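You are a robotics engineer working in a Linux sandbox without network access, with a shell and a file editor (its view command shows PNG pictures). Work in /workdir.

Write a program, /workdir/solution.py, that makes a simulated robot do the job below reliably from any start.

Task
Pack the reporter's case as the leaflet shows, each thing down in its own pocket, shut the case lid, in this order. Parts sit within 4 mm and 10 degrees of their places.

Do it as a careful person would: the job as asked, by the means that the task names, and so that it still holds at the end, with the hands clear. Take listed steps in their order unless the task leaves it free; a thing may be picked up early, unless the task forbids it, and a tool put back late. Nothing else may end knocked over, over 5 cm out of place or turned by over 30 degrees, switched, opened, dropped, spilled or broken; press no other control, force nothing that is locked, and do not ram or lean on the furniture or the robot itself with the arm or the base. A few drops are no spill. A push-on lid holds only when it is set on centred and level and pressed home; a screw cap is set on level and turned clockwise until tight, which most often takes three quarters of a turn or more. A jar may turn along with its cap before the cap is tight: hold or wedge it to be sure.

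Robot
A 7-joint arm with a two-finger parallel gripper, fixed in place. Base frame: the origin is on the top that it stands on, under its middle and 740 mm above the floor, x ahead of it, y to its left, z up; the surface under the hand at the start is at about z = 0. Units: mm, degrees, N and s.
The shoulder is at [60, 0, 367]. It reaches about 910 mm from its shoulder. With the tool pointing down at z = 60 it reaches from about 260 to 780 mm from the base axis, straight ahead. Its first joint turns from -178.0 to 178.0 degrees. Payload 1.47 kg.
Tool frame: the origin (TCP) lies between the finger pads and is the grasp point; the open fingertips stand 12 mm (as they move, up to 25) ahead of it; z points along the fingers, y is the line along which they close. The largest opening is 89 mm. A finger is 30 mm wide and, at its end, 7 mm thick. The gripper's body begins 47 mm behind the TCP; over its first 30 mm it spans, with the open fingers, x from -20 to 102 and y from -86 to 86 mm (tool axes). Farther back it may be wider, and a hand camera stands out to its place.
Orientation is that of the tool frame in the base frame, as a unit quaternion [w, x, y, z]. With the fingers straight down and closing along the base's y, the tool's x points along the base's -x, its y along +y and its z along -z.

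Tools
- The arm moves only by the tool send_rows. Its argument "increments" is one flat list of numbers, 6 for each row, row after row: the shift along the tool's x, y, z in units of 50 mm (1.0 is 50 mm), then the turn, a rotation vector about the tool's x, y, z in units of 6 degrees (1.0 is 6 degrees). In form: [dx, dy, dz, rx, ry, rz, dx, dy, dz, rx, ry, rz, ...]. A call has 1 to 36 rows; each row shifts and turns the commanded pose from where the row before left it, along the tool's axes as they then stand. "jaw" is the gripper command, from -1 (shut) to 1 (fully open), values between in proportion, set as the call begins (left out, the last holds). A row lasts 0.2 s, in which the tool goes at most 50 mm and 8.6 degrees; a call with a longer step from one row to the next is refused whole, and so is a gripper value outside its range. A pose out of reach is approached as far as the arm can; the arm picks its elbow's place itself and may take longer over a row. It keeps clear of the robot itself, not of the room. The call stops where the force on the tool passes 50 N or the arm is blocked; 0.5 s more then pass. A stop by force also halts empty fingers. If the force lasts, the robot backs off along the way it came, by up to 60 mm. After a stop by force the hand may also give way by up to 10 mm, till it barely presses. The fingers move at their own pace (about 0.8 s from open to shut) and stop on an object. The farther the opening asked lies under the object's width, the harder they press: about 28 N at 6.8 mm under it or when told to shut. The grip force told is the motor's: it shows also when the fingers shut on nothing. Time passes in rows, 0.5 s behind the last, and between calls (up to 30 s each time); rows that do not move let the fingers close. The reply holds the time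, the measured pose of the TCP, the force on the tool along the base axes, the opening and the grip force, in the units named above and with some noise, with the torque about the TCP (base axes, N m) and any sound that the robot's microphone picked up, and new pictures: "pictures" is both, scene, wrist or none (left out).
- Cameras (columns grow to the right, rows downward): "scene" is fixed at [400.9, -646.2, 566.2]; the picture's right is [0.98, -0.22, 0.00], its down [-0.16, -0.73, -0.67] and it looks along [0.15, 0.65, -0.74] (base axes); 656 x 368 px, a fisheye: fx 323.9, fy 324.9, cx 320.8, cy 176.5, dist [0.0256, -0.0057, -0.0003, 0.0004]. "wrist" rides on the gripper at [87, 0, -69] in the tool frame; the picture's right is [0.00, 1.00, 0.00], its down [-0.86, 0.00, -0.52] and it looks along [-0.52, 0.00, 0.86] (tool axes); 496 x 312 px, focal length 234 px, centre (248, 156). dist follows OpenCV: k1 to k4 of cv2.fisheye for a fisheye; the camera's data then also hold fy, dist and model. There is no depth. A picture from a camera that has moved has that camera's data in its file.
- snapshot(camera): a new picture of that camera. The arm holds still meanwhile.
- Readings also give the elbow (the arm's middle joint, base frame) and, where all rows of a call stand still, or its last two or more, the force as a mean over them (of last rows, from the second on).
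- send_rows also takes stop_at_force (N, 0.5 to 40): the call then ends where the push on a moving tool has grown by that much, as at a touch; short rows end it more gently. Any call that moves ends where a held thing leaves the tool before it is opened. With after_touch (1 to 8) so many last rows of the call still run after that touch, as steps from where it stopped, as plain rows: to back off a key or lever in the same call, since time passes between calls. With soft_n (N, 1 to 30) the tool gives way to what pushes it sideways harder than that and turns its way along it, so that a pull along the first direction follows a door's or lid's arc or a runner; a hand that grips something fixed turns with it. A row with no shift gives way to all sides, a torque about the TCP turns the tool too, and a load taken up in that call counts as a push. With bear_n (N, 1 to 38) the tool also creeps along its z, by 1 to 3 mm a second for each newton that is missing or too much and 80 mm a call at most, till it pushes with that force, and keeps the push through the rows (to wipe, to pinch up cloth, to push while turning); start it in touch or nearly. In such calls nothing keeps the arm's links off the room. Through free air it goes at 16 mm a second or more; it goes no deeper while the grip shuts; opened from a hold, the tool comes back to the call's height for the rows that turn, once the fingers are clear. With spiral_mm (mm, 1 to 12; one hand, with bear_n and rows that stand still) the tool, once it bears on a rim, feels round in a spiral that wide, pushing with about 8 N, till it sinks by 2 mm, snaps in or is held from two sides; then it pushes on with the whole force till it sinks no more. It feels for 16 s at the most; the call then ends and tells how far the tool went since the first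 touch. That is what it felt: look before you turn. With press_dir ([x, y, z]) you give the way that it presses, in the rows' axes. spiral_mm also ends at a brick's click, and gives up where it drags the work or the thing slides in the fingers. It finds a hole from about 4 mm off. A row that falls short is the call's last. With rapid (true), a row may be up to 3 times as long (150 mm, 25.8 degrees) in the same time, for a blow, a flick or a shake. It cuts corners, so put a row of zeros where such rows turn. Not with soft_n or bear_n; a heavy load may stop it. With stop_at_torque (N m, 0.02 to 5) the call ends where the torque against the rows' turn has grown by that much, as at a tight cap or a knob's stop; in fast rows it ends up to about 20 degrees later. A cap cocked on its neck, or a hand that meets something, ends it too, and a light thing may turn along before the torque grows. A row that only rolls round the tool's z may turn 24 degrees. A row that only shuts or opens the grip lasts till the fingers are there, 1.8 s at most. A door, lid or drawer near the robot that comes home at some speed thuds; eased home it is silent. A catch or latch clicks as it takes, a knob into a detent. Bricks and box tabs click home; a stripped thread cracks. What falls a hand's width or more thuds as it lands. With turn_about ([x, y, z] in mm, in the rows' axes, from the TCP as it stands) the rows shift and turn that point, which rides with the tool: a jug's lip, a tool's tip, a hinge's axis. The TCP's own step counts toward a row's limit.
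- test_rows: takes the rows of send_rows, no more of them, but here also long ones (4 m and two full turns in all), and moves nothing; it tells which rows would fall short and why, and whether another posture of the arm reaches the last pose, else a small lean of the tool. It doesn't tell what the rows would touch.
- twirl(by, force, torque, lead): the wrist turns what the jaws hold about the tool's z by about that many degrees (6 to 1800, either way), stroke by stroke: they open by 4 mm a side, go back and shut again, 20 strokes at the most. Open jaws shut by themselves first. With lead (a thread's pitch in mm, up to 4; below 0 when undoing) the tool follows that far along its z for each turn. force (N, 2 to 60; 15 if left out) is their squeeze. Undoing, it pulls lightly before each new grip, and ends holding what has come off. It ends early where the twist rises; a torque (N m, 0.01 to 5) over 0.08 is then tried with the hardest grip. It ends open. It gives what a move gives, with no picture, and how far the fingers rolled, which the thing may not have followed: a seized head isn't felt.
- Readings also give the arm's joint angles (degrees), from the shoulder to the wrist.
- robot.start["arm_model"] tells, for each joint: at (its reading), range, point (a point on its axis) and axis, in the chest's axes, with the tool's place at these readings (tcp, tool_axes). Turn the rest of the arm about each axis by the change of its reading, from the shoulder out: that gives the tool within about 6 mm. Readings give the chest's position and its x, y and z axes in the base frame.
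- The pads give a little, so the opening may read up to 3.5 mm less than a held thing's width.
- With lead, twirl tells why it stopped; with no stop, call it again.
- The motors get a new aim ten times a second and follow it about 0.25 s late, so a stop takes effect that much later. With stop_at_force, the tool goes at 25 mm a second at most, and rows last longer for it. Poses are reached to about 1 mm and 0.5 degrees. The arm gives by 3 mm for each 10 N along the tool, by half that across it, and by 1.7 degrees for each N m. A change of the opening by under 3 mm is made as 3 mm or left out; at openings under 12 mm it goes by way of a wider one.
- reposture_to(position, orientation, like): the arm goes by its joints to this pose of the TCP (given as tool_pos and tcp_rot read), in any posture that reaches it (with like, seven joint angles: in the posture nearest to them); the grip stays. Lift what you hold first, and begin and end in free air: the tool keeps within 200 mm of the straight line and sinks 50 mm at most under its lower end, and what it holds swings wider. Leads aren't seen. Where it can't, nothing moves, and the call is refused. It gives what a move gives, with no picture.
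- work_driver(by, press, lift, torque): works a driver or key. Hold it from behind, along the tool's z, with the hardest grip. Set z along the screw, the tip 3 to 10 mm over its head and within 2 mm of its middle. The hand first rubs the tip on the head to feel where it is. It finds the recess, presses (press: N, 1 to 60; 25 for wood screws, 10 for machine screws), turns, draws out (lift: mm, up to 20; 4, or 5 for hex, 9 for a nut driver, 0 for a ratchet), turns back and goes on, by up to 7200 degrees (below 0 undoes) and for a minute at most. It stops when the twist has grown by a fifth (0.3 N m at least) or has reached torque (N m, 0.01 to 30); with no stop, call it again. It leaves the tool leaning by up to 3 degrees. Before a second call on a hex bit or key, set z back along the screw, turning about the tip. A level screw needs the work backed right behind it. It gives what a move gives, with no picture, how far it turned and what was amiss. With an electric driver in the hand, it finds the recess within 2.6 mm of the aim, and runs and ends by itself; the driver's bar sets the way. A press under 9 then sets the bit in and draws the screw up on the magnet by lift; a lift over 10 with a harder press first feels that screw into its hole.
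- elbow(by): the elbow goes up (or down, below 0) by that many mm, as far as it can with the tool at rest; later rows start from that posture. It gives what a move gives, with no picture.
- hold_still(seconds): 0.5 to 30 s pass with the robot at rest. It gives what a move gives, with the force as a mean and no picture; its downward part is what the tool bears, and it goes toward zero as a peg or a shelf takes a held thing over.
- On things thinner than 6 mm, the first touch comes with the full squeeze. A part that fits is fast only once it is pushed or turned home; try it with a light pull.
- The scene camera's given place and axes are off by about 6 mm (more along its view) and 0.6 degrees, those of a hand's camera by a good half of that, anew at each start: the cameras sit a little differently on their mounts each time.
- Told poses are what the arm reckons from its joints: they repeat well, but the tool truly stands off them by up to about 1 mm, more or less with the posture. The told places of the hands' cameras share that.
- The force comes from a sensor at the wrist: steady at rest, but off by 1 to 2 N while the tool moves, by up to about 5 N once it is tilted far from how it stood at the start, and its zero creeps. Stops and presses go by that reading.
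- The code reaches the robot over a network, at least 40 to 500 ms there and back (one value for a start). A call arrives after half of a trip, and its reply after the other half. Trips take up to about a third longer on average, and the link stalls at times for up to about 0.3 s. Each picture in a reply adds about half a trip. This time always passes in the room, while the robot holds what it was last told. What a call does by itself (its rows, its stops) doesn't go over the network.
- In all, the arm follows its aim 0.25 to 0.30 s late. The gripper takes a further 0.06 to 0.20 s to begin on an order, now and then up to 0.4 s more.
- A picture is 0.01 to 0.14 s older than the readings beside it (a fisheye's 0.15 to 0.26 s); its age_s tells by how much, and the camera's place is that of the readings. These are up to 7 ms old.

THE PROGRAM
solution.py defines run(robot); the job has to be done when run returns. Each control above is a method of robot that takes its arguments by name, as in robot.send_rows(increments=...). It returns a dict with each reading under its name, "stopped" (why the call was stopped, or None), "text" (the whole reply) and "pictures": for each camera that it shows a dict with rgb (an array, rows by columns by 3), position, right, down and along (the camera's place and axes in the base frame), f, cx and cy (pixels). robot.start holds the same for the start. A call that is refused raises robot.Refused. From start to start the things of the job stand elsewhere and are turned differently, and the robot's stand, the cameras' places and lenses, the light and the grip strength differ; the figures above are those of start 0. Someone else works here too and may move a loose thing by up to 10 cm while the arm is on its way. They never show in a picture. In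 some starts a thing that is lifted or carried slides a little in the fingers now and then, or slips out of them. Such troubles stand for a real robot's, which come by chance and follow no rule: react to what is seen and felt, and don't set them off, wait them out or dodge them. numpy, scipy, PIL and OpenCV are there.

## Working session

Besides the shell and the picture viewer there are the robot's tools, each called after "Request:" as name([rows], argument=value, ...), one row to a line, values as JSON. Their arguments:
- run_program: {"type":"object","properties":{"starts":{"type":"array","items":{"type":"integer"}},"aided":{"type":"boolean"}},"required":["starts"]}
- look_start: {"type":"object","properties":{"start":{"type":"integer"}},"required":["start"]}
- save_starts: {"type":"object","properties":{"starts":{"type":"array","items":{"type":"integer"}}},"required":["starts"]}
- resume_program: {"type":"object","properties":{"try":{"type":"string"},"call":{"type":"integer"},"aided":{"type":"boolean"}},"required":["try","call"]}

Start 0 reads:
time: 0.0
tool_pos: [392.9, -244.8, 404.6]
tcp_rot: [0.0, 0.0, 1.0, 0.0]
contact_force: [0.0, 0.0, 0.0]
torque: [0.0, 0.0, 0.0]
grip_width: 88.8
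grip_force: 0.0
joint angles: [-49.1, -13.1, 11.4, 117.6, 2.6, 75.2, 141.3]
elbow: [57.0, 19.1, 663.9]
chest position: [0.1, 0.1, 367.0]
chest axes: [[1.0, 0.0, 0.0], [0.0, 1.0, 0.0], [0.0, 0.0, 1.0]]
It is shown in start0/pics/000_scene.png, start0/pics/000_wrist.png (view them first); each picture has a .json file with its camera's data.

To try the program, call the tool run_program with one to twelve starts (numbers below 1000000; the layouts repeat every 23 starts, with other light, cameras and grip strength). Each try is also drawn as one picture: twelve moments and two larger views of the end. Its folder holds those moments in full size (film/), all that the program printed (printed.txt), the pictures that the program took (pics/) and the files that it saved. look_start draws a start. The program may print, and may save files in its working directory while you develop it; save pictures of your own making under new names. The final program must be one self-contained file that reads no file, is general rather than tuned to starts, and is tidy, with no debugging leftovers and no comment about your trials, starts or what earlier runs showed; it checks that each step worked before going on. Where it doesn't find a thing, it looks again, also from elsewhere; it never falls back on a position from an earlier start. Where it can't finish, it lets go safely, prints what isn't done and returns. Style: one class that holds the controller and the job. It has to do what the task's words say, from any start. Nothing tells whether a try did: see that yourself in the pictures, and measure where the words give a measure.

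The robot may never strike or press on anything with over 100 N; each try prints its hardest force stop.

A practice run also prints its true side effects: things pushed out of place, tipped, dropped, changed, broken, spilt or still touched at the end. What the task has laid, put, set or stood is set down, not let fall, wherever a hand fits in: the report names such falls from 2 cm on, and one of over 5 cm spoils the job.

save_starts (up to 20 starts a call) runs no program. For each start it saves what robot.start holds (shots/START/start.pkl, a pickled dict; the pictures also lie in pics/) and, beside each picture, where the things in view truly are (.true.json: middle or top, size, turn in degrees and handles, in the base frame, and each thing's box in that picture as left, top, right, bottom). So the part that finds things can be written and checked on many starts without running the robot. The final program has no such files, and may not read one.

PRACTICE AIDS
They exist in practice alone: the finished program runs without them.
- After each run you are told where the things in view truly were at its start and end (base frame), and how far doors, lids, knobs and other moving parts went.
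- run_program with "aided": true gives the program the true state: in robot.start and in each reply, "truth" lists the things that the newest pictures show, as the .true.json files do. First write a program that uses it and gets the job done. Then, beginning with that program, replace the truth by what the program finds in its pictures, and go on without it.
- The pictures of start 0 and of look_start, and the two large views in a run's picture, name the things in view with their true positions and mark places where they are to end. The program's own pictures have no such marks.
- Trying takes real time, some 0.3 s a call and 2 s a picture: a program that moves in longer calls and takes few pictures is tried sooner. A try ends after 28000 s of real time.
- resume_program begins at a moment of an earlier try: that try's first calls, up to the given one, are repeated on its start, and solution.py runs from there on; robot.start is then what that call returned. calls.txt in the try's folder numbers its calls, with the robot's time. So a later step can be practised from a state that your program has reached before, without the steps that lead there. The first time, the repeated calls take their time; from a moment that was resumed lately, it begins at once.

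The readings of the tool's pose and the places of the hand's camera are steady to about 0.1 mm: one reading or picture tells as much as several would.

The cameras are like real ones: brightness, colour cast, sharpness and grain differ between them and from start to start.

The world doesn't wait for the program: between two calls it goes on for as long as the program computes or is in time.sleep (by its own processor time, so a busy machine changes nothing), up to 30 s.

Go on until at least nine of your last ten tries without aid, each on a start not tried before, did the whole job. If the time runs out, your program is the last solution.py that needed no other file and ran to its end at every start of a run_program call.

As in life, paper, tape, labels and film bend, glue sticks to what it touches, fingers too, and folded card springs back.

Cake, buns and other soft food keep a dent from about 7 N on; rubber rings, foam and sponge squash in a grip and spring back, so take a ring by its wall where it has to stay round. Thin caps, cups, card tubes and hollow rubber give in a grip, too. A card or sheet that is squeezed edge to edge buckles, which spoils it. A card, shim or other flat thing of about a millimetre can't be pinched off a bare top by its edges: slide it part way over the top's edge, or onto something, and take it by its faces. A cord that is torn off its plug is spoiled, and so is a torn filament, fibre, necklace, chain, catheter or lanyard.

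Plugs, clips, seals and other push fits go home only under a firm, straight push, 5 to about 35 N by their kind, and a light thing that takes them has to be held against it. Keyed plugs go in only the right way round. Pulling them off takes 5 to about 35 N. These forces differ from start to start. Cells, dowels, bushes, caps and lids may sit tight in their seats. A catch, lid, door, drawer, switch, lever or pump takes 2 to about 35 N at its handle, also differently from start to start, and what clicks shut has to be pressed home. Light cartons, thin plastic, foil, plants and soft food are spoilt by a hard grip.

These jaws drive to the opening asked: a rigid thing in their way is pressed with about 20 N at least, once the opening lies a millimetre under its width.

```bash
cd /workdir; ls -laR . | head -50; cat start0/pics/*.json; nproc; python3 -c "import cv2, scipy, numpy; print(cv2.__version__, scipy.__version__, numpy.__version__)"
```

```text
.:
total 16
drwxr-xr-x  4 agent agent 4096 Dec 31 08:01 .
drwxr-xr-x 22 root  root  4096 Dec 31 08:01 ..
drwxr-xr-x  2 agent agent 4096 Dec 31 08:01 pics
drwxr-xr-x  3 agent agent 4096 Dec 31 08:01 start0

./pics:
total 8
drwxr-xr-x 2 agent agent 4096 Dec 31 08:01 .
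drwxr-xr-x 4 agent agent 4096 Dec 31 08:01 ..

./start0:
total 12
drwxr-xr-x 3 agent agent 4096 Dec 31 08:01 .
drwxr-xr-x 4 agent agent 4096 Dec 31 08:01 ..
drwxr-xr-x 2 agent agent 4096 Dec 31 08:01 pics

./start0/pics:
total 572
drwxr-xr-x 2 agent agent   4096 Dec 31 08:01 .
drwxr-xr-x 3 agent agent   4096 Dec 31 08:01 ..
-rw-r--r-- 1 agent agent    271 Jan  1  1970 000_scene.json
-rw-r--r-- 1 agent agent 371397 Jan  1  1970 000_scene.png
-rw-r--r-- 1 agent agent    195 Jan  1  1970 000_wrist.json
-rw-r--r-- 1 agent agent 192916 Jan  1  1970 000_wrist.png
{"position": [400.9, -646.2, 566.2], "right": [0.9757, -0.2192, 0.0], "down": [-0.1633, -0.7268, -0.6671], "along": [0.1462, 0.6509, -0.745], "f": 323.9, "cx": 320.8, "cy": 176.5, "fy": 324.9, "dist": [0.0256, -0.0057, -0.0003, 0.0004], "model": "fisheye", "age_s": 0.25}{"position": [305.9, -244.8, 474.6], "right": [-0.0009, 1.0, -0.0008], "down": [0.8558, 0.0012, 0.5173], "along": [0.5173, -0.0002, -0.8558], "f": 233.8, "cx": 248.0, "cy": 156.0, "age_s": 0.046}2
4.12.0 1.16.1 2.3.5
```

View /workdir/start0/pics/000_scene.png

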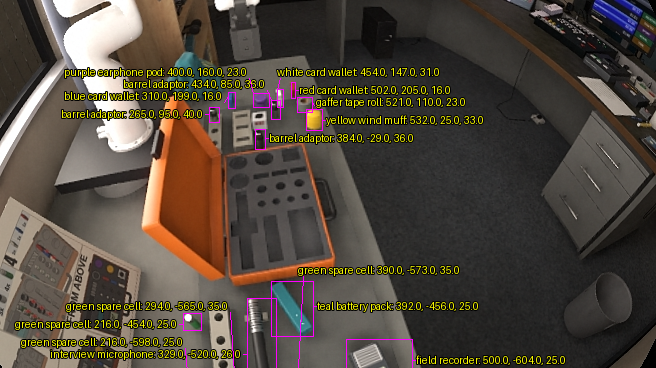

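View /workdir/start0/pics/000_wrist.png

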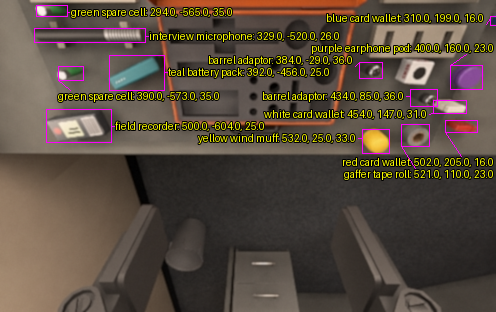

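Request:
save_starts(starts=[0,1,2,3,4,5,6,7,8,9,10,11,12,13,14,15,16,17,18,19])

```text
shots/0: start.pkl, pics/000_scene.true.json, pics/000_wrist.true.json
shots/1: start.pkl, pics/000_scene.true.json, pics/000_wrist.true.json
shots/2: start.pkl, pics/000_scene.true.json, pics/000_wrist.true.json
shots/3: start.pkl, pics/000_scene.true.json, pics/000_wrist.true.json
shots/4: start.pkl, pics/000_scene.true.json, pics/000_wrist.true.json
shots/5: start.pkl, pics/000_scene.true.json, pics/000_wrist.true.json
shots/6: start.pkl, pics/000_scene.true.json, pics/000_wrist.true.json
shots/7: start.pkl, pics/000_scene.true.json, pics/000_wrist.true.json
shots/8: start.pkl, pics/000_scene.true.json, pics/000_wrist.true.json
shots/9: start.pkl, pics/000_scene.true.json, pics/000_wrist.true.json
shots/10: start.pkl, pics/000_scene.true.json, pics/000_wrist.true.json
shots/11: start.pkl, pics/000_scene.true.json, pics/000_wrist.true.json
shots/12: start.pkl, pics/000_scene.true.json, pics/000_wrist.true.json
shots/13: start.pkl, pics/000_scene.true.json, pics/000_wrist.true.json
shots/14: start.pkl, pics/000_scene.true.json, pics/000_wrist.true.json
shots/15: start.pkl, pics/000_scene.true.json, pics/000_wrist.true.json
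shots/16: start.pkl, pics/000_scene.true.json, pics/000_wrist.true.json
shots/17: start.pkl, pics/000_scene.true.json, pics/000_wrist.true.json
shots/18: start.pkl, pics/000_scene.true.json, pics/000_wrist.true.json
shots/19: start.pkl, pics/000_scene.true.json, pics/000_wrist.true.json
```

Request:
save_starts(starts=[20,21,22,23,24,25])

```text
shots/20: start.pkl, pics/000_scene.true.json, pics/000_wrist.true.json
shots/21: start.pkl, pics/000_scene.true.json, pics/000_wrist.true.json
shots/22: start.pkl, pics/000_scene.true.json, pics/000_wrist.true.json
shots/23: start.pkl, pics/000_scene.true.json, pics/000_wrist.true.json
shots/24: start.pkl, pics/000_scene.true.json, pics/000_wrist.true.json
shots/25: start.pkl, pics/000_scene.true.json, pics/000_wrist.true.json
```

```bash
cd /workdir; ls shots/0 shots/0/pics; cat shots/0/pics/000_scene.true.json; echo; cat shots/0/pics/000_wrist.true.json; python3 -c "
import pickle
d=pickle.load(open('shots/0/start.pkl','rb'))
for k,v in d.items():
    if k=='pictures':
        for c,p in v.items():
            print(c,{a:(b if a!='rgb' else b.shape) for a,b in p.items()})
    else: print(k,v)
"
```

```text
shots/0:
pics
start.pkl

shots/0/pics:
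000_scene.json
000_scene.png
000_scene.true.json
000_wrist.json
000_wrist.png
000_wrist.true.json
{"time_s": 0.0, "things": [{"name": "field recorder", "centre": [500.0, -604.0, 25.0], "size": [108.0, 50.0, 30.0], "yaw": -82.0, "tilt": 0, "foot_top_z": [10.0, 40.0], "box": [346, 339, 412, 415]}, {"name": "interview microphone", "centre": [329.0, -520.0, 26.0], "size": [180.0, 21.0, 21.0], "yaw": 90.0, "tilt": 7, "foot_top_z": [15.0, 38.0], "box": [247, 298, 276, 406]}, {"name": "teal battery pack", "centre": [392.0, -456.0, 25.0], "size": [100.0, 24.0, 30.0], "yaw": -68.0, "tilt": 0, "foot_top_z": [10.0, 40.0], "box": [271, 281, 313, 336]}, {"name": "green spare cell", "centre": [216.0, -454.0, 25.0], "size": [14.0, 14.0, 49.0], "yaw": -16.0, "tilt": 0, "foot_top_z": [0.0, 49.0], "box": [183, 313, 201, 330]}, {"name": "green spare cell", "centre": [216.0, -598.0, 25.0], "size": [14.0, 14.0, 49.0], "yaw": -127.0, "tilt": 0, "foot_top_z": [0.0, 49.0], "box": [189, 398, 209, 410]}, {"name": "green spare cell", "centre": [294.0, -565.0, 35.0], "size": [14.0, 14.0, 49.0], "yaw": 32.0, "tilt": 0, "foot_top_z": [10.0, 59.0], "box": [234, 373, 250, 385]}, {"name": "green spare cell", "centre": [390.0, -573.0, 35.0], "size": [14.0, 14.0, 49.0], "yaw": 99.0, "tilt": 0, "foot_top_z": [10.0, 59.0], "box": [298, 368, 308, 381]}, {"name": "barrel adaptor", "centre": [384.0, -29.0, 36.0], "size": [19.0, 19.0, 52.0], "yaw": -97.0, "tilt": 0, "foot_top_z": [10.0, 62.0], "box": [255, 129, 265, 149]}, {"name": "barrel adaptor", "centre": [434.0, 85.0, 36.0], "size": [19.0, 19.0, 52.0], "yaw": 35.0, "tilt": 0, "foot_top_z": [10.0, 62.0], "box": [271, 100, 280, 119]}, {"name": "barrel adaptor", "centre": [265.0, 95.0, 40.0], "size": [19.0, 19.0, 52.0], "yaw": 90.0, "tilt": 0, "foot_top_z": [14.0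, 66.0], "box": [209, 107, 219, 122]}, {"name": "red card wallet", "centre": [502.0, 205.0, 16.0], "size": [12.0, 32.0, 42.0], "yaw": 175.0, "tilt": 90, "foot_top_z": [0.0, 32.0], "box": [291, 82, 295, 98]}, {"name": "blue card wallet", "centre": [310.0, 199.0, 16.0], "size": [12.0, 32.0, 42.0], "yaw": -4.0, "tilt": 90, "foot_top_z": [0.0, 32.0], "box": [228, 92, 235, 108]}, {"name": "white card wallet", "centre": [454.0, 147.0, 31.0], "size": [12.0, 32.0, 42.0], "yaw": -179.0, "tilt": 0, "foot_top_z": [10.0, 52.0], "box": [277, 89, 283, 107]}, {"name": "gaffer tape roll", "centre": [521.0, 110.0, 23.0], "size": [42.0, 42.0, 25.0], "yaw": -52.0, "tilt": 0, "foot_top_z": [10.0, 35.0], "box": [297, 97, 312, 112]}, {"name": "purple earphone pod", "centre": [400.0, 160.0, 23.0], "size": [40.0, 40.0, 26.0], "yaw": -86.0, "tilt": 0, "foot_top_z": [10.0, 36.0], "box": [253, 93, 269, 107]}, {"name": "yellow wind muff", "centre": [532.0, 25.0, 33.0], "size": [40.0, 40.0, 46.0], "yaw": -62.0, "tilt": 0, "foot_top_z": [10.0, 56.0], "box": [306, 109, 322, 130]}]}
{"time_s": 0.0, "things": [{"name": "field recorder", "centre": [500.0, -604.0, 25.0], "size": [108.0, 50.0, 30.0], "yaw": -82.0, "tilt": 0, "foot_top_z": [10.0, 40.0], "box": [46, 109, 111, 142]}, {"name": "interview microphone", "centre": [329.0, -520.0, 26.0], "size": [180.0, 21.0, 21.0], "yaw": 90.0, "tilt": 7, "foot_top_z": [15.0, 38.0], "box": [34, 28, 145, 42]}, {"name": "teal battery pack", "centre": [392.0, -456.0, 25.0], "size": [100.0, 24.0, 30.0], "yaw": -68.0, "tilt": 0, "foot_top_z": [10.0, 40.0], "box": [109, 55, 164, 90]}, {"name": "green spare cell", "centre": [216.0, -454.0, 25.0], "size": [14.0, 14.0, 49.0], "yaw": -16.0, "tilt": 0, "foot_top_z": [0.0, 49.0]}, {"name": "green spare cell", "centre": [216.0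, -598.0, 25.0], "size": [14.0, 14.0, 49.0], "yaw": -127.0, "tilt": 0, "foot_top_z": [0.0, 49.0]}, {"name": "green spare cell", "centre": [294.0, -565.0, 35.0], "size": [14.0, 14.0, 49.0], "yaw": 32.0, "tilt": 0, "foot_top_z": [10.0, 59.0], "box": [36, 5, 67, 16]}, {"name": "green spare cell", "centre": [390.0, -573.0, 35.0], "size": [14.0, 14.0, 49.0], "yaw": 99.0, "tilt": 0, "foot_top_z": [10.0, 59.0], "box": [58, 66, 83, 80]}, {"name": "barrel adaptor", "centre": [384.0, -29.0, 36.0], "size": [19.0, 19.0, 52.0], "yaw": -97.0, "tilt": 0, "foot_top_z": [10.0, 62.0], "box": [359, 62, 382, 78]}, {"name": "barrel adaptor", "centre": [434.0, 85.0, 36.0], "size": [19.0, 19.0, 52.0], "yaw": 35.0, "tilt": 0, "foot_top_z": [10.0, 62.0], "box": [410, 89, 437, 106]}, {"name": "barrel adaptor", "centre": [265.0, 95.0, 40.0], "size": [19.0, 19.0, 52.0], "yaw": 90.0, "tilt": 0, "foot_top_z": [14.0, 66.0]}, {"name": "red card wallet", "centre": [502.0, 205.0, 16.0], "size": [12.0, 32.0, 42.0], "yaw": 175.0, "tilt": 90, "foot_top_z": [0.0, 32.0], "box": [445, 120, 477, 132]}, {"name": "blue card wallet", "centre": [310.0, 199.0, 16.0], "size": [12.0, 32.0, 42.0], "yaw": -4.0, "tilt": 90, "foot_top_z": [0.0, 32.0], "box": [490, 16, 496, 25]}, {"name": "white card wallet", "centre": [454.0, 147.0, 31.0], "size": [12.0, 32.0, 42.0], "yaw": -179.0, "tilt": 0, "foot_top_z": [10.0, 52.0], "box": [433, 100, 466, 113]}, {"name": "gaffer tape roll", "centre": [521.0, 110.0, 23.0], "size": [42.0, 42.0, 25.0], "yaw": -52.0, "tilt": 0, "foot_top_z": [10.0, 35.0], "box": [401, 124, 429, 146]}, {"name": "purple earphone pod", "centre": [400.0, 160.0, 23.0], "size": [40.0, 40.0, 26.0], "yaw": -86.0, "tilt": 0, "foot_top_z": [10.0, 36.0], "box": [450, 65, 482, 89]}, {"name": "yellow wind muff", "centre":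 [532.0, 25.0, 33.0], "size": [40.0, 40.0, 46.0], "yaw": -62.0, "tilt": 0, "foot_top_z": [10.0, 56.0], "box": [362, 129, 389, 153]}]}stopped None
text time: 0.0
tool_pos: [392.9, -244.8, 404.6]
tcp_rot: [0.0, 0.0, 1.0, 0.0]
contact_force: [0.0, 0.0, 0.0]
torque: [0.0, 0.0, 0.0]
grip_width: 88.8
grip_force: 0.0
joint angles: [-49.1, -13.1, 11.4, 117.6, 2.6, 75.2, 141.3]
elbow: [57.0, 19.1, 663.9]
chest position: [0.1, 0.1, 367.0]
chest axes: [[1.0, 0.0, 0.0], [0.0, 1.0, 0.0], [0.0, 0.0, 1.0]]
time 0.0
tool_pos [392.9, -244.8, 404.6]
tcp_rot [0.0, 0.0, 1.0, 0.0]
contact_force [0.0, 0.0, 0.0]
torque [0.0, 0.0, 0.0]
grip_width 88.8
grip_force 0.0
joint angles [-49.1, -13.1, 11.4, 117.6, 2.6, 75.2, 141.3]
elbow [57.0, 19.1, 663.9]
chest position [0.1, 0.1, 367.0]
chest axes [[1.0, 0.0, 0.0], [0.0, 1.0, 0.0], [0.0, 0.0, 1.0]]
scene {'position': array([ 400.9, -646.2,  566.2]), 'right': array([ 0.9757, -0.2192,  0.    ]), 'down': array([-0.1633, -0.7268, -0.6671]), 'along': array([ 0.1462,  0.6509, -0.745 ]), 'f': 323.9, 'cx': 320.8, 'cy': 176.5, 'fy': 324.9, 'dist': array([ 0.0256, -0.0057, -0.0003,  0.0004]), 'model': 'fisheye', 'age_s': 0.25, 'rgb': (368, 656, 3)}
wrist {'position': array([ 305.9, -244.8,  474.6]), 'right': array([-9.e-04,  1.e+00, -8.e-04]), 'down': array([0.8558, 0.0012, 0.5173]), 'along': array([ 5.173e-01, -2.000e-04, -8.558e-01]), 'f': 233.8, 'cx': 248.0, 'cy': 156.0, 'age_s': 0.046, 'rgb': (312, 496, 3)}
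arm_model {'at': [-49.07, -13.1, 11.37, 117.65, 2.64, 75.23, 141.33], 'range': [[-175.0, 175.0], [-116.0, 118.0], [-175.0, 175.0], [-3.0, 181.0], [-175.0, 175.0], [-95.0, 178.0], [-175.0, 175.0]], 'point': [[60.0, 0.0, 0.0], [60.0, 0.0, 0.0], [16.5, 50.2, 285.4], [57.2, 19.1, 297.1], [333.4, -197.4, 284.5], [333.4, -197.4, 284.5], [392.7, -244.8, 187.5]], 'axis': [[0.0, 0.0, 1.0], [0.7555, 0.6552, 0.0], [-0.1485, 0.1712, 0.974], [0.6148, 0.7874, -0.0447], [0.755, -0.604, -0.2552], [0.6247, 0.7809, -0.0002], [-0.0003, 0.0, -1.0]], 'slides': [False, False, False, False, False, False, False], 'tcp': [392.7, -244.8, 37.7], 'tool_axes': [[-1.0, -0.0003, 0.0003], [-0.0003, 1.0, 0.0], [-0.0003, 0.0, -1.0]]}
```

```bash
cd /workdir; mkdir -p v; python3 -c "
import cv2
for s in [0,1,2,3]:
    a=cv2.imread(f'shots/{s}/pics/000_scene.png'); b=cv2.imread(f'shots/{s}/pics/000_wrist.png')
    cv2.imwrite(f'v/s{s}.png',cv2.resize(a,None,fx=2.5,fy=2.5,interpolation=cv2.INTER_CUBIC))
    cv2.imwrite(f'v/w{s}.png',cv2.resize(b,None,fx=3,fy=3,interpolation=cv2.INTER_CUBIC))
"
```

```text
(no output)
```

View /workdir/v/s0.png

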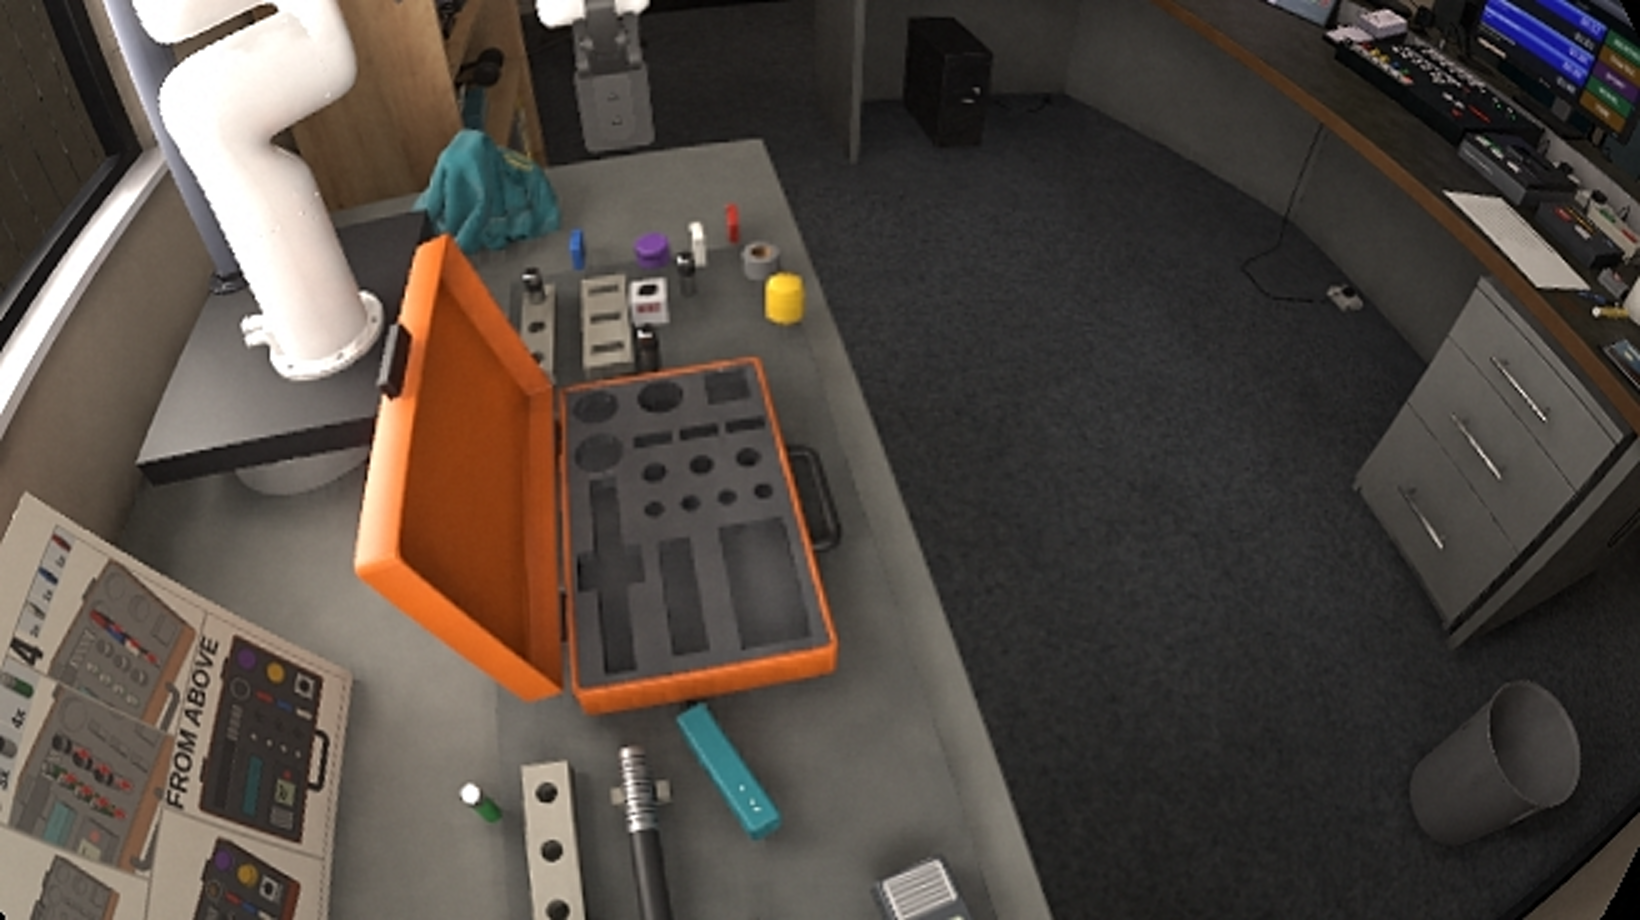

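```bash
cd /workdir; python3 -c "
import cv2, numpy as np
for g in range(4):
    ims=[cv2.imread(f'shots/{s}/pics/000_scene.png') for s in range(g*6,g*6+6)]
    for i,im in enumerate(ims): cv2.putText(im,str(g*6+i),(600,30),0,1,(0,255,255),2)
    m=np.vstack([np.hstack(ims[i*2:i*2+2]) for i in range(3)])
    cv2.imwrite(f'v/m{g}.png',cv2.resize(m,None,fx=1.3,fy=1.3,interpolation=cv2.INTER_CUBIC))
"
```

```text
(no output)
```

View /workdir/v/m0.png

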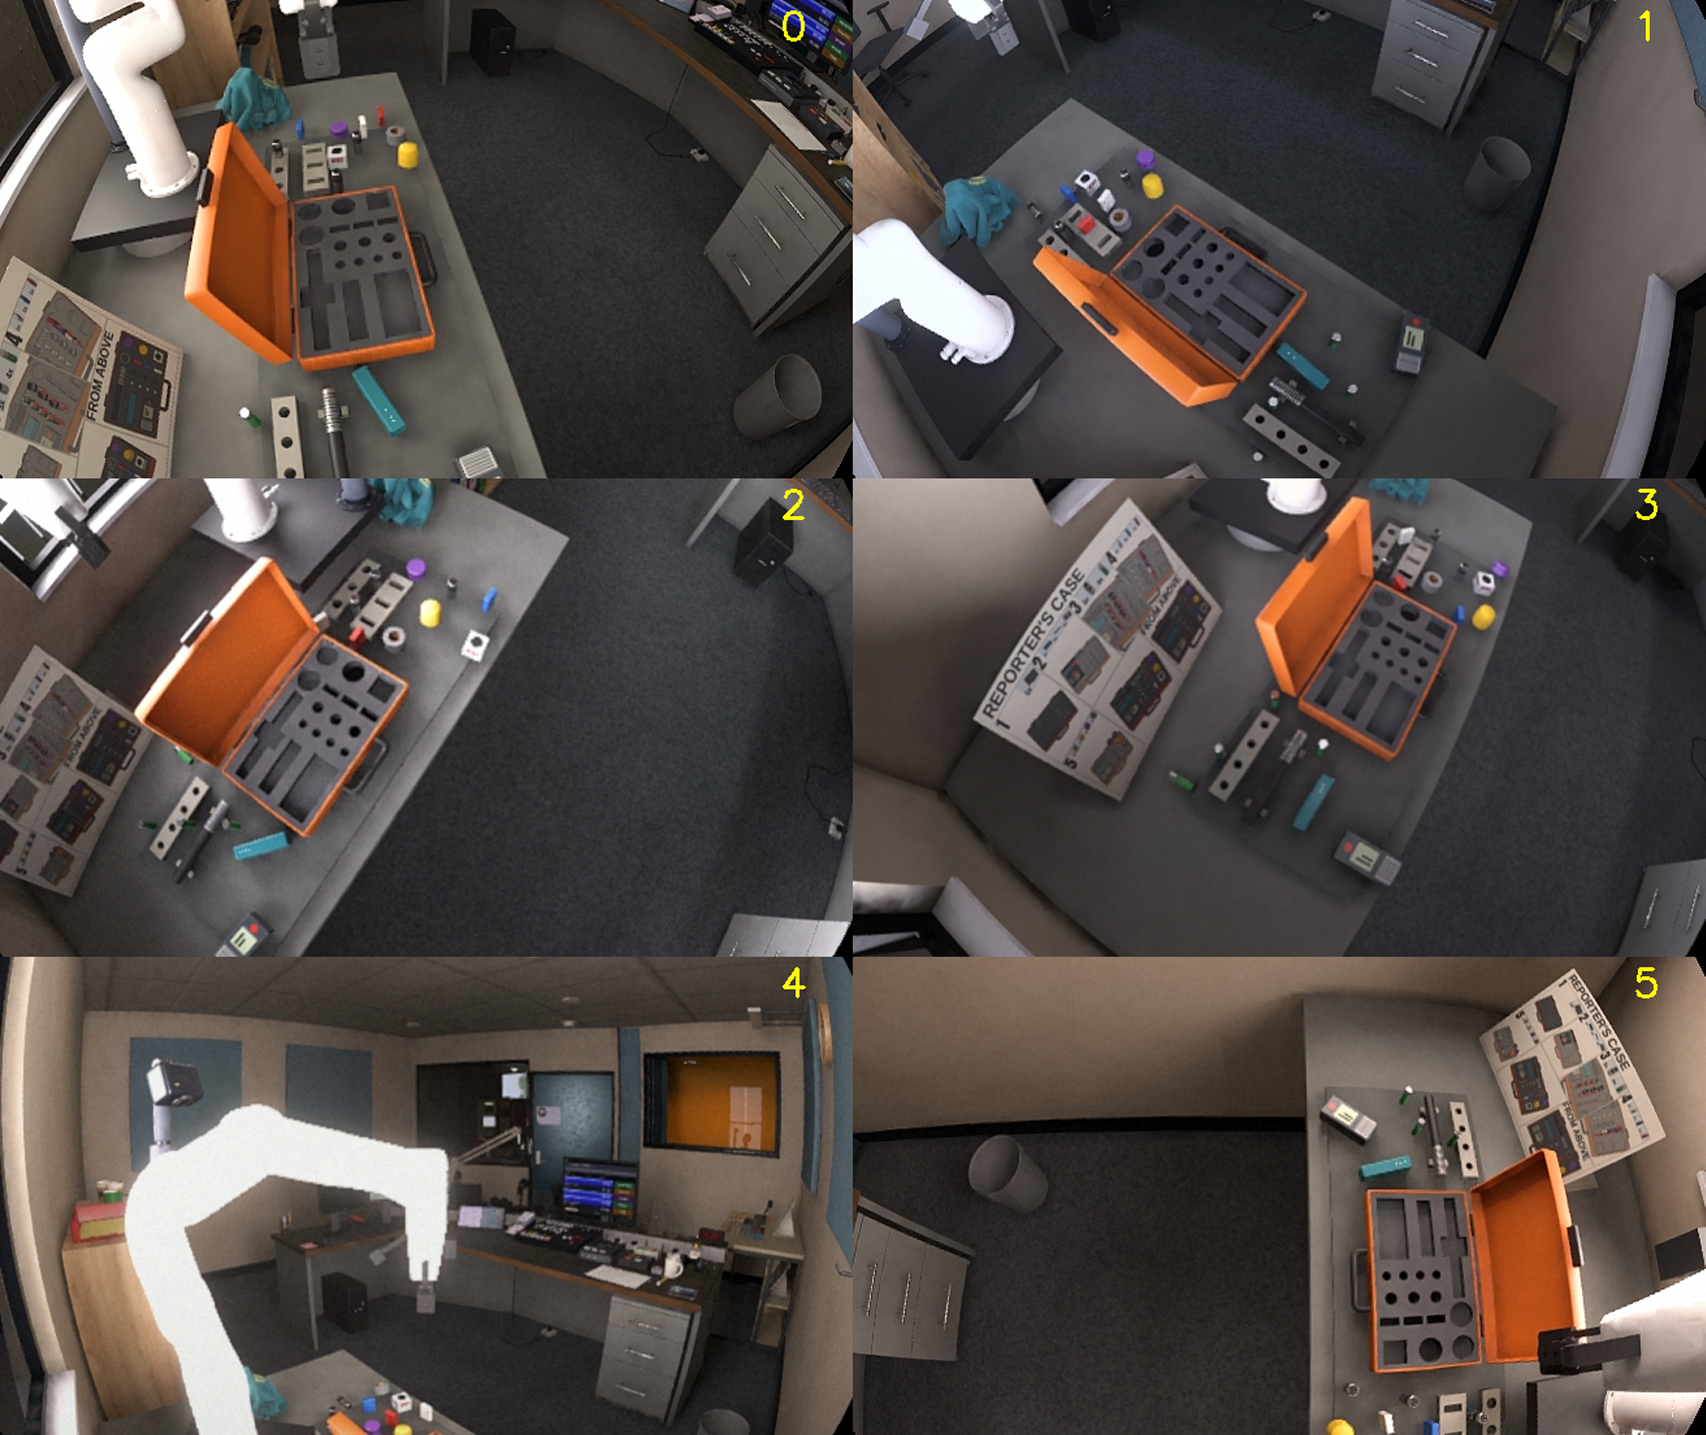

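View /workdir/v/m1.png

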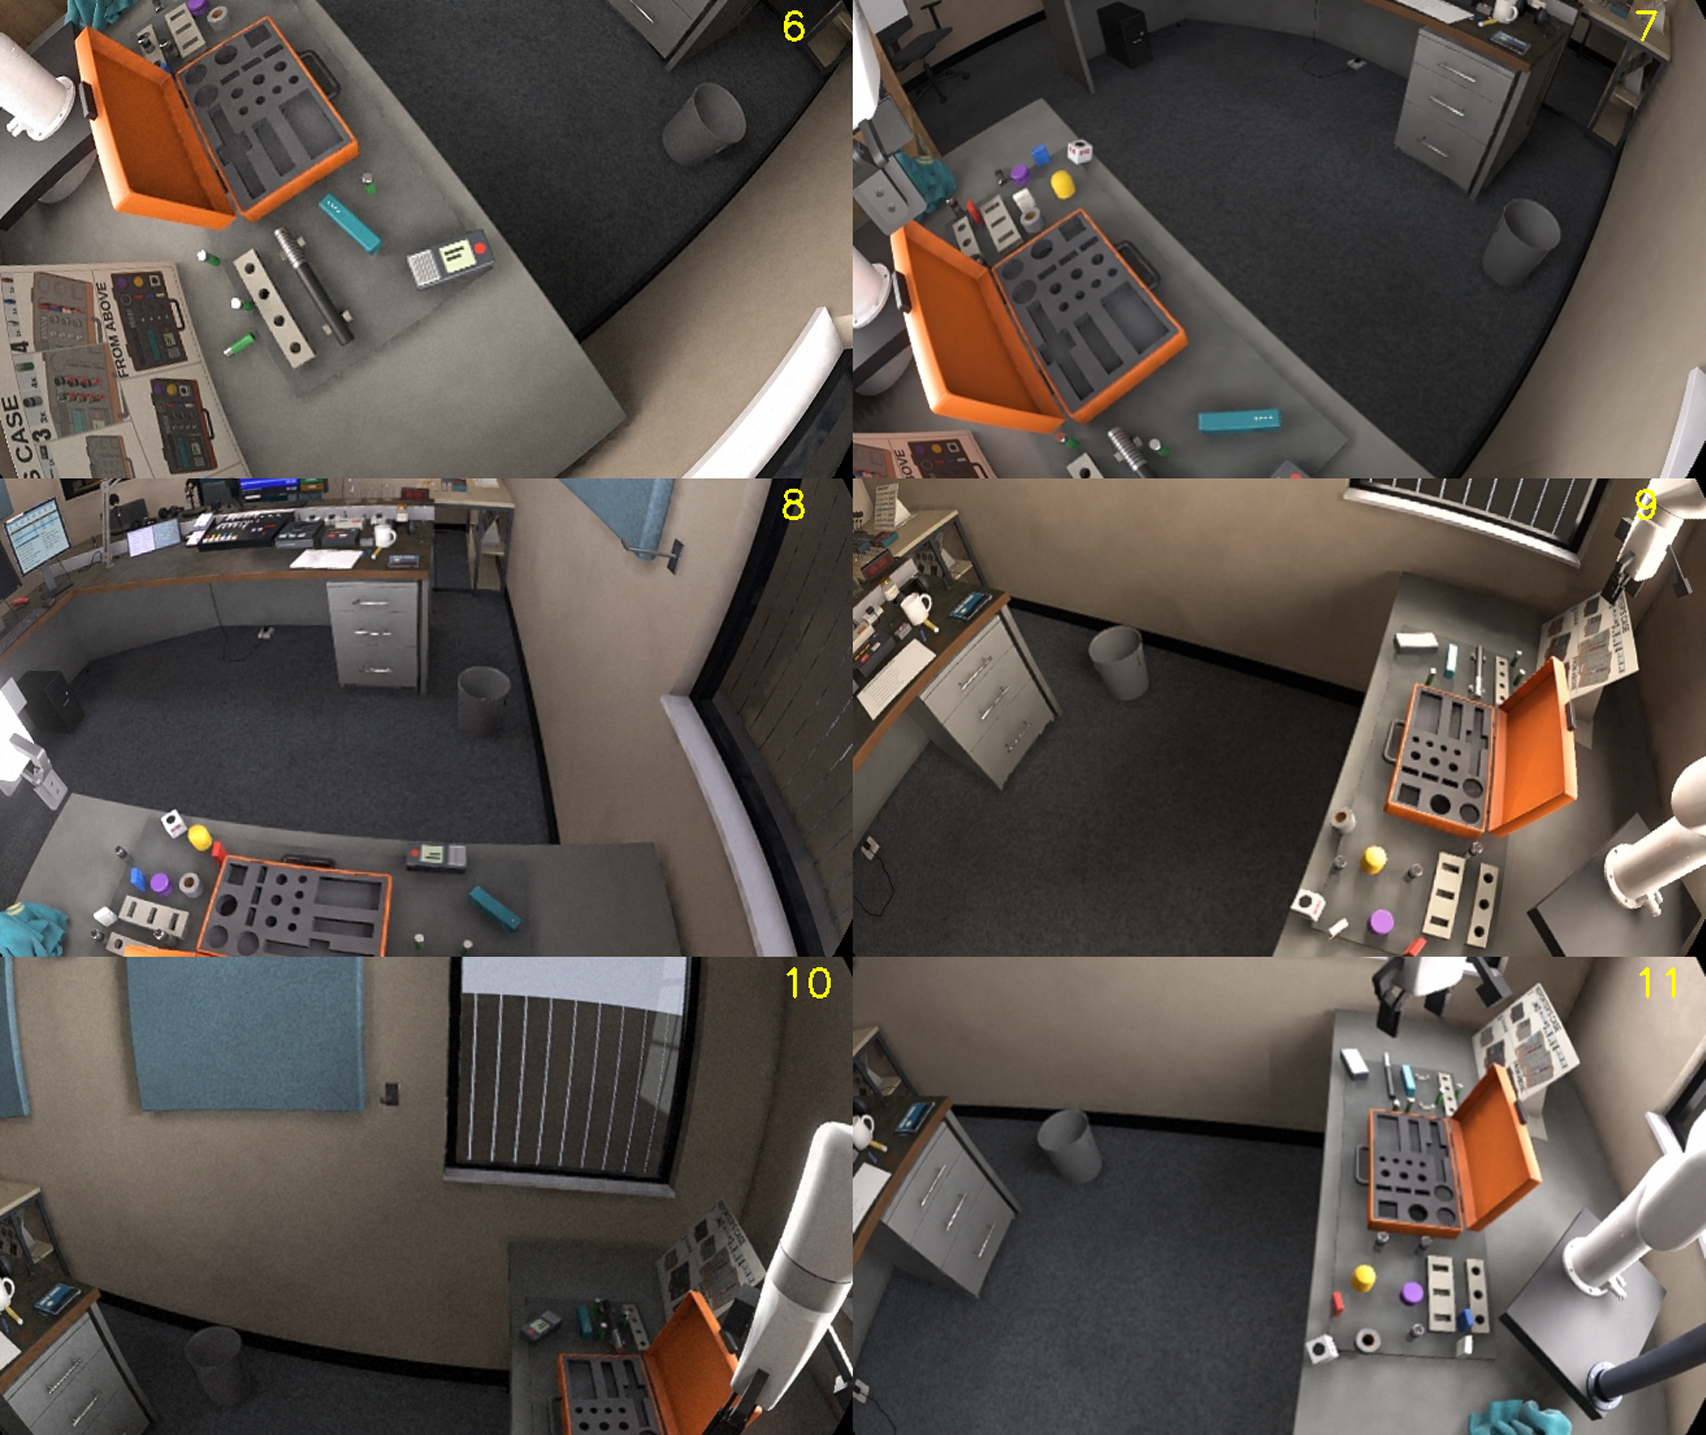

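```bash
cd /workdir; cat > tr.py <<'E'
import json,pickle,collections
def truth(s):
    out={}
    for c in ['scene','wrist']:
        for t in json.load(open(f'shots/{s}/pics/000_{c}.true.json'))['things']:
            out[(t['name'],tuple(t.get('centre',t.get('top',[]))))]=t
    return list(out.values())
if __name__=='__main__':
    by=collections.defaultdict(list)
    for s in range(26):
        d=pickle.load(open(f'shots/{s}/start.pkl','rb'))
        T=truth(s)
        print(s,len(T),d['tool_pos'],d['tcp_rot'],d['chest position'],d['joint angles'],d['pictures']['wrist']['f'],d['pictures']['wrist']['rgb'].shape, d['pictures']['wrist']['position']-d['tool_pos'])
        for t in T: by[t['name']].append((s,t))
    for n,l in by.items():
        print(n,set(tuple(t['size']) for s,t in l), set(k for s,t in l for k in t))
E
python3 tr.py
```

```text
0 16 [392.9, -244.8, 404.6] [0.0, 0.0, 1.0, 0.0] [0.1, 0.1, 367.0] [-49.1, -13.1, 11.4, 117.6, 2.6, 75.2, 141.3] 233.8 (312, 496, 3) [-87.   0.  70.]
1 16 [376.4, 107.1, 455.8] [0.0, 0.0, 1.0, 0.0] [0.0, -0.1, 367.1] [68.6, -36.1, -34.5, 120.9, -19.5, 90.1, -140.5] 233.8 (312, 496, 3) [-86.7   0.1  69.8]
2 16 [358.5, 102.7, 412.0] [0.0, 0.0, 1.0, 0.0] [-0.1, -0.0, 367.1] [60.9, -38.8, -30.3, 131.5, -18.6, 83.7, -141.4] 233.8 (312, 496, 3) [-86.6  -0.3  69.8]
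3 16 [387.1, -89.0, 453.7] [0.0, 0.001, 1.0, 0.001] [-0.0, 0.1, 366.9] [-97.9, -55.4, 46.9, 118.1, 38.2, 103.3, 123.6] 233.8 (312, 496, 3) [-86.7   0.1  69.8]
4 16 [378.4, 266.6, 405.9] [0.0, 0.0, 1.0, 0.0] [0.0, 0.2, 366.9] [38.6, -12.4, 1.2, 117.1, 0.2, 75.3, -140.3] 233.8 (312, 496, 3) [-86.7   0.3  70. ]
5 16 [208.5, 405.9, 465.5] [0.0, 0.0, 1.0, -0.001] [0.0, -0.0, 366.9] [61.9, -8.6, 7.2, 103.4, 1.1, 85.1, -111.0] 233.8 (312, 496, 3) [-86.6   0.   70.1]
6 16 [404.3, -242.0, 374.7] [0.0, 0.0, 1.0, 0.0] [0.0, 0.1, 366.9] [-47.5, -11.1, 11.5, 120.6, 2.3, 70.2, 143.0] 233.8 (312, 496, 3) [-86.6  -0.4  70. ]
7 16 [339.1, -363.8, 429.3] [0.0, 0.0, 1.0, 0.0] [-0.1, 0.0, 366.9] [-53.4, -4.1, 0.8, 104.7, 0.1, 79.4, 127.4] 233.8 (312, 496, 3) [-87.7   0.4  69.3]
8 16 [388.9, -46.6, 423.6] [-0.001, 0.001, 1.0, 0.0] [0.0, -0.1, 367.0] [64.0, -51.0, -46.0, 125.2, -34.0, 94.5, -152.2] 233.8 (312, 496, 3) [-86.7   0.2  70. ]
9 16 [446.2, -122.8, 416.7] [0.0, -0.001, 1.0, 0.0] [-0.1, 0.2, 367.1] [-43.9, -15.8, 22.8, 117.2, 6.2, 77.5, 156.7] 233.8 (312, 496, 3) [-87.    0.1  69.7]
10 16 [375.5, 270.5, 398.7] [0.0, 0.0, 1.0, 0.0] [0.0, -0.1, 367.0] [37.9, -12.3, 2.4, 118.1, 0.5, 74.2, -139.9] 233.8 (312, 496, 3) [-86.6   0.   69.9]
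11 16 [479.3, 235.9, 467.6] [0.0, 0.0, 1.0, -0.001] [-0.1, -0.1, 366.9] [2.0, 1.3, 27.8, 92.5, -0.7, 86.4, -150.2] 233.8 (312, 496, 3) [-87.   -0.1  70. ]
12 16 [142.5, 441.4, 438.5] [0.0, 0.0, 1.0, 0.0] [-0.1, 0.1, 367.1] [71.9, -5.9, 7.0, 105.1, 0.7, 80.8, -101.2] 233.8 (312, 496, 3) [-86.7   0.1  69.8]
13 16 [383.4, 372.0, 406.6] [0.0, -0.002, 1.0, -0.001] [0.0, 0.0, 367.1] [41.9, 2.7, 7.3, 100.7, -0.4, 76.7, -130.9] 233.8 (312, 496, 3) [-86.9  -0.3  70. ]
14 16 [391.0, 21.5, 387.1] [-0.001, 0.0, 1.0, 0.0] [-0.1, 0.3, 367.0] [72.4, -50.6, -47.7, 131.3, -34.9, 88.4, -141.4] 233.8 (312, 496, 3) [-86.8   0.1  69.8]
15 16 [181.3, 329.3, 392.4] [0.0, -0.001, 1.0, 0.0] [0.2, 0.1, 367.0] [62.8, -25.1, 5.8, 130.2, 2.5, 74.7, -112.7] 233.8 (312, 496, 3) [-87.1  -0.1  69.9]
16 16 [469.1, -135.2, 450.8] [0.0, 0.0, 1.0, 0.0] [0.1, 0.0, 367.1] [-59.8, -11.7, 36.9, 106.4, 7.0, 83.1, 155.6] 233.8 (312, 496, 3) [-86.6  -0.1  70. ]
17 16 [269.0, -322.4, 419.1] [0.001, -0.001, 1.0, 0.0] [0.1, 0.1, 366.9] [-63.1, -18.6, 5.1, 120.6, 1.8, 77.9, 121.3] 233.8 (312, 496, 3) [-86.5  -0.3  69.6]
18 16 [205.6, -422.3, 479.2] [0.0, 0.0, 1.0, 0.0] [-0.0, 0.0, 367.0] [-72.1, -5.3, 1.1, 97.8, 0.1, 87.5, 108.9] 233.8 (312, 496, 3) [-86.5  -0.2  70.1]
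19 16 [363.7, 391.0, 401.8] [0.0, 0.0, 1.0, 0.0] [-0.1, 0.0, 367.0] [45.2, 3.1, 7.2, 101.1, -0.4, 75.9, -127.6] 233.8 (312, 496, 3) [-87.    0.1  69.9]
20 16 [409.4, 1.4, 454.5] [0.0, 0.0, 1.0, 0.001] [0.0, -0.2, 367.1] [75.9, -47.6, -47.3, 117.3, -33.1, 97.7, -145.2] 233.8 (312, 496, 3) [-86.9  -0.1  69.8]
21 16 [379.6, 95.6, 409.0] [0.0, 0.0, 1.0, 0.0] [-0.1, -0.2, 367.2] [69.0, -39.1, -38.3, 129.0, -23.1, 84.0, -139.9] 233.8 (312, 496, 3) [-86.6   0.1  70. ]
22 16 [380.1, 301.0, 378.9] [0.0, 0.0, 1.0, 0.0] [-0.0, 0.0, 367.1] [40.2, -7.4, 2.8, 116.5, 0.4, 70.9, -137.1] 233.8 (312, 496, 3) [-86.9   0.   69.8]
23 16 [260.0, -338.7, 471.0] [0.0, 0.0, 1.0, 0.0] [0.0, -0.2, 367.0] [-64.9, -15.9, 4.6, 109.7, 1.3, 86.2, 119.4] 233.8 (312, 496, 3) [-86.7  -0.2  69.8]
24 16 [443.2, -133.1, 448.2] [0.0, 0.0, 1.0, 0.0] [0.1, -0.1, 367.0] [-44.3, -15.3, 21.5, 111.7, 5.6, 82.6, 155.8] 233.8 (312, 496, 3) [-86.7  -0.1  69.9]
25 16 [164.7, 341.9, 424.7] [0.0, 0.0, 1.0, 0.0] [0.0, -0.0, 367.0] [64.6, -23.8, 6.7, 123.9, 2.7, 79.8, -109.7] 233.8 (312, 496, 3) [-86.8   0.5  69.9]
field recorder {(108.0, 50.0, 30.0)} {'centre', 'size', 'yaw', 'tilt', 'foot_top_z', 'name', 'box'}
interview microphone {(180.0, 21.0, 21.0)} {'centre', 'size', 'yaw', 'tilt', 'foot_top_z', 'name', 'box'}
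teal battery pack {(100.0, 24.0, 30.0)} {'centre', 'size', 'yaw', 'tilt', 'foot_top_z', 'name', 'box'}
green spare cell {(14.0, 14.0, 49.0)} {'centre', 'size', 'yaw', 'tilt', 'foot_top_z', 'name', 'box'}
barrel adaptor {(19.0, 19.0, 52.0)} {'centre', 'size', 'yaw', 'tilt', 'foot_top_z', 'name', 'box'}
red card wallet {(12.0, 32.0, 42.0)} {'centre', 'size', 'yaw', 'tilt', 'foot_top_z', 'name', 'box'}
blue card wallet {(12.0, 32.0, 42.0)} {'centre', 'size', 'yaw', 'tilt', 'foot_top_z', 'name', 'box'}
white card wallet {(12.0, 32.0, 42.0)} {'centre', 'size', 'yaw', 'tilt', 'foot_top_z', 'name', 'box'}
gaffer tape roll {(42.0, 42.0, 25.0)} {'centre', 'size', 'yaw', 'tilt', 'foot_top_z', 'name', 'box'}
purple earphone pod {(40.0, 40.0, 26.0)} {'centre', 'size', 'yaw', 'tilt', 'foot_top_z', 'name', 'box'}
yellow wind muff {(40.0, 40.0, 46.0)} {'centre', 'size', 'yaw', 'tilt', 'foot_top_z', 'name', 'box'}
news cube {(38.0, 38.0, 34.0)} {'centre', 'size', 'yaw', 'tilt', 'foot_top_z', 'name', 'box'}Traceback (most recent call last):
  File "/workdir/tr.py", line 16, in <module>
    print(n,set(tuple(t['size']) for s,t in l), set(k for s,t in l for k in t))
            ~~~^^^^^^^^^^^^^^^^^^^^^^^^^^^^^^^
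  File "/workdir/tr.py", line 16, in <genexpr>
    print(n,set(tuple(t['size']) for s,t in l), set(k for s,t in l for k in t))
                      ~^^^^^^^^
KeyError: 'size'
```

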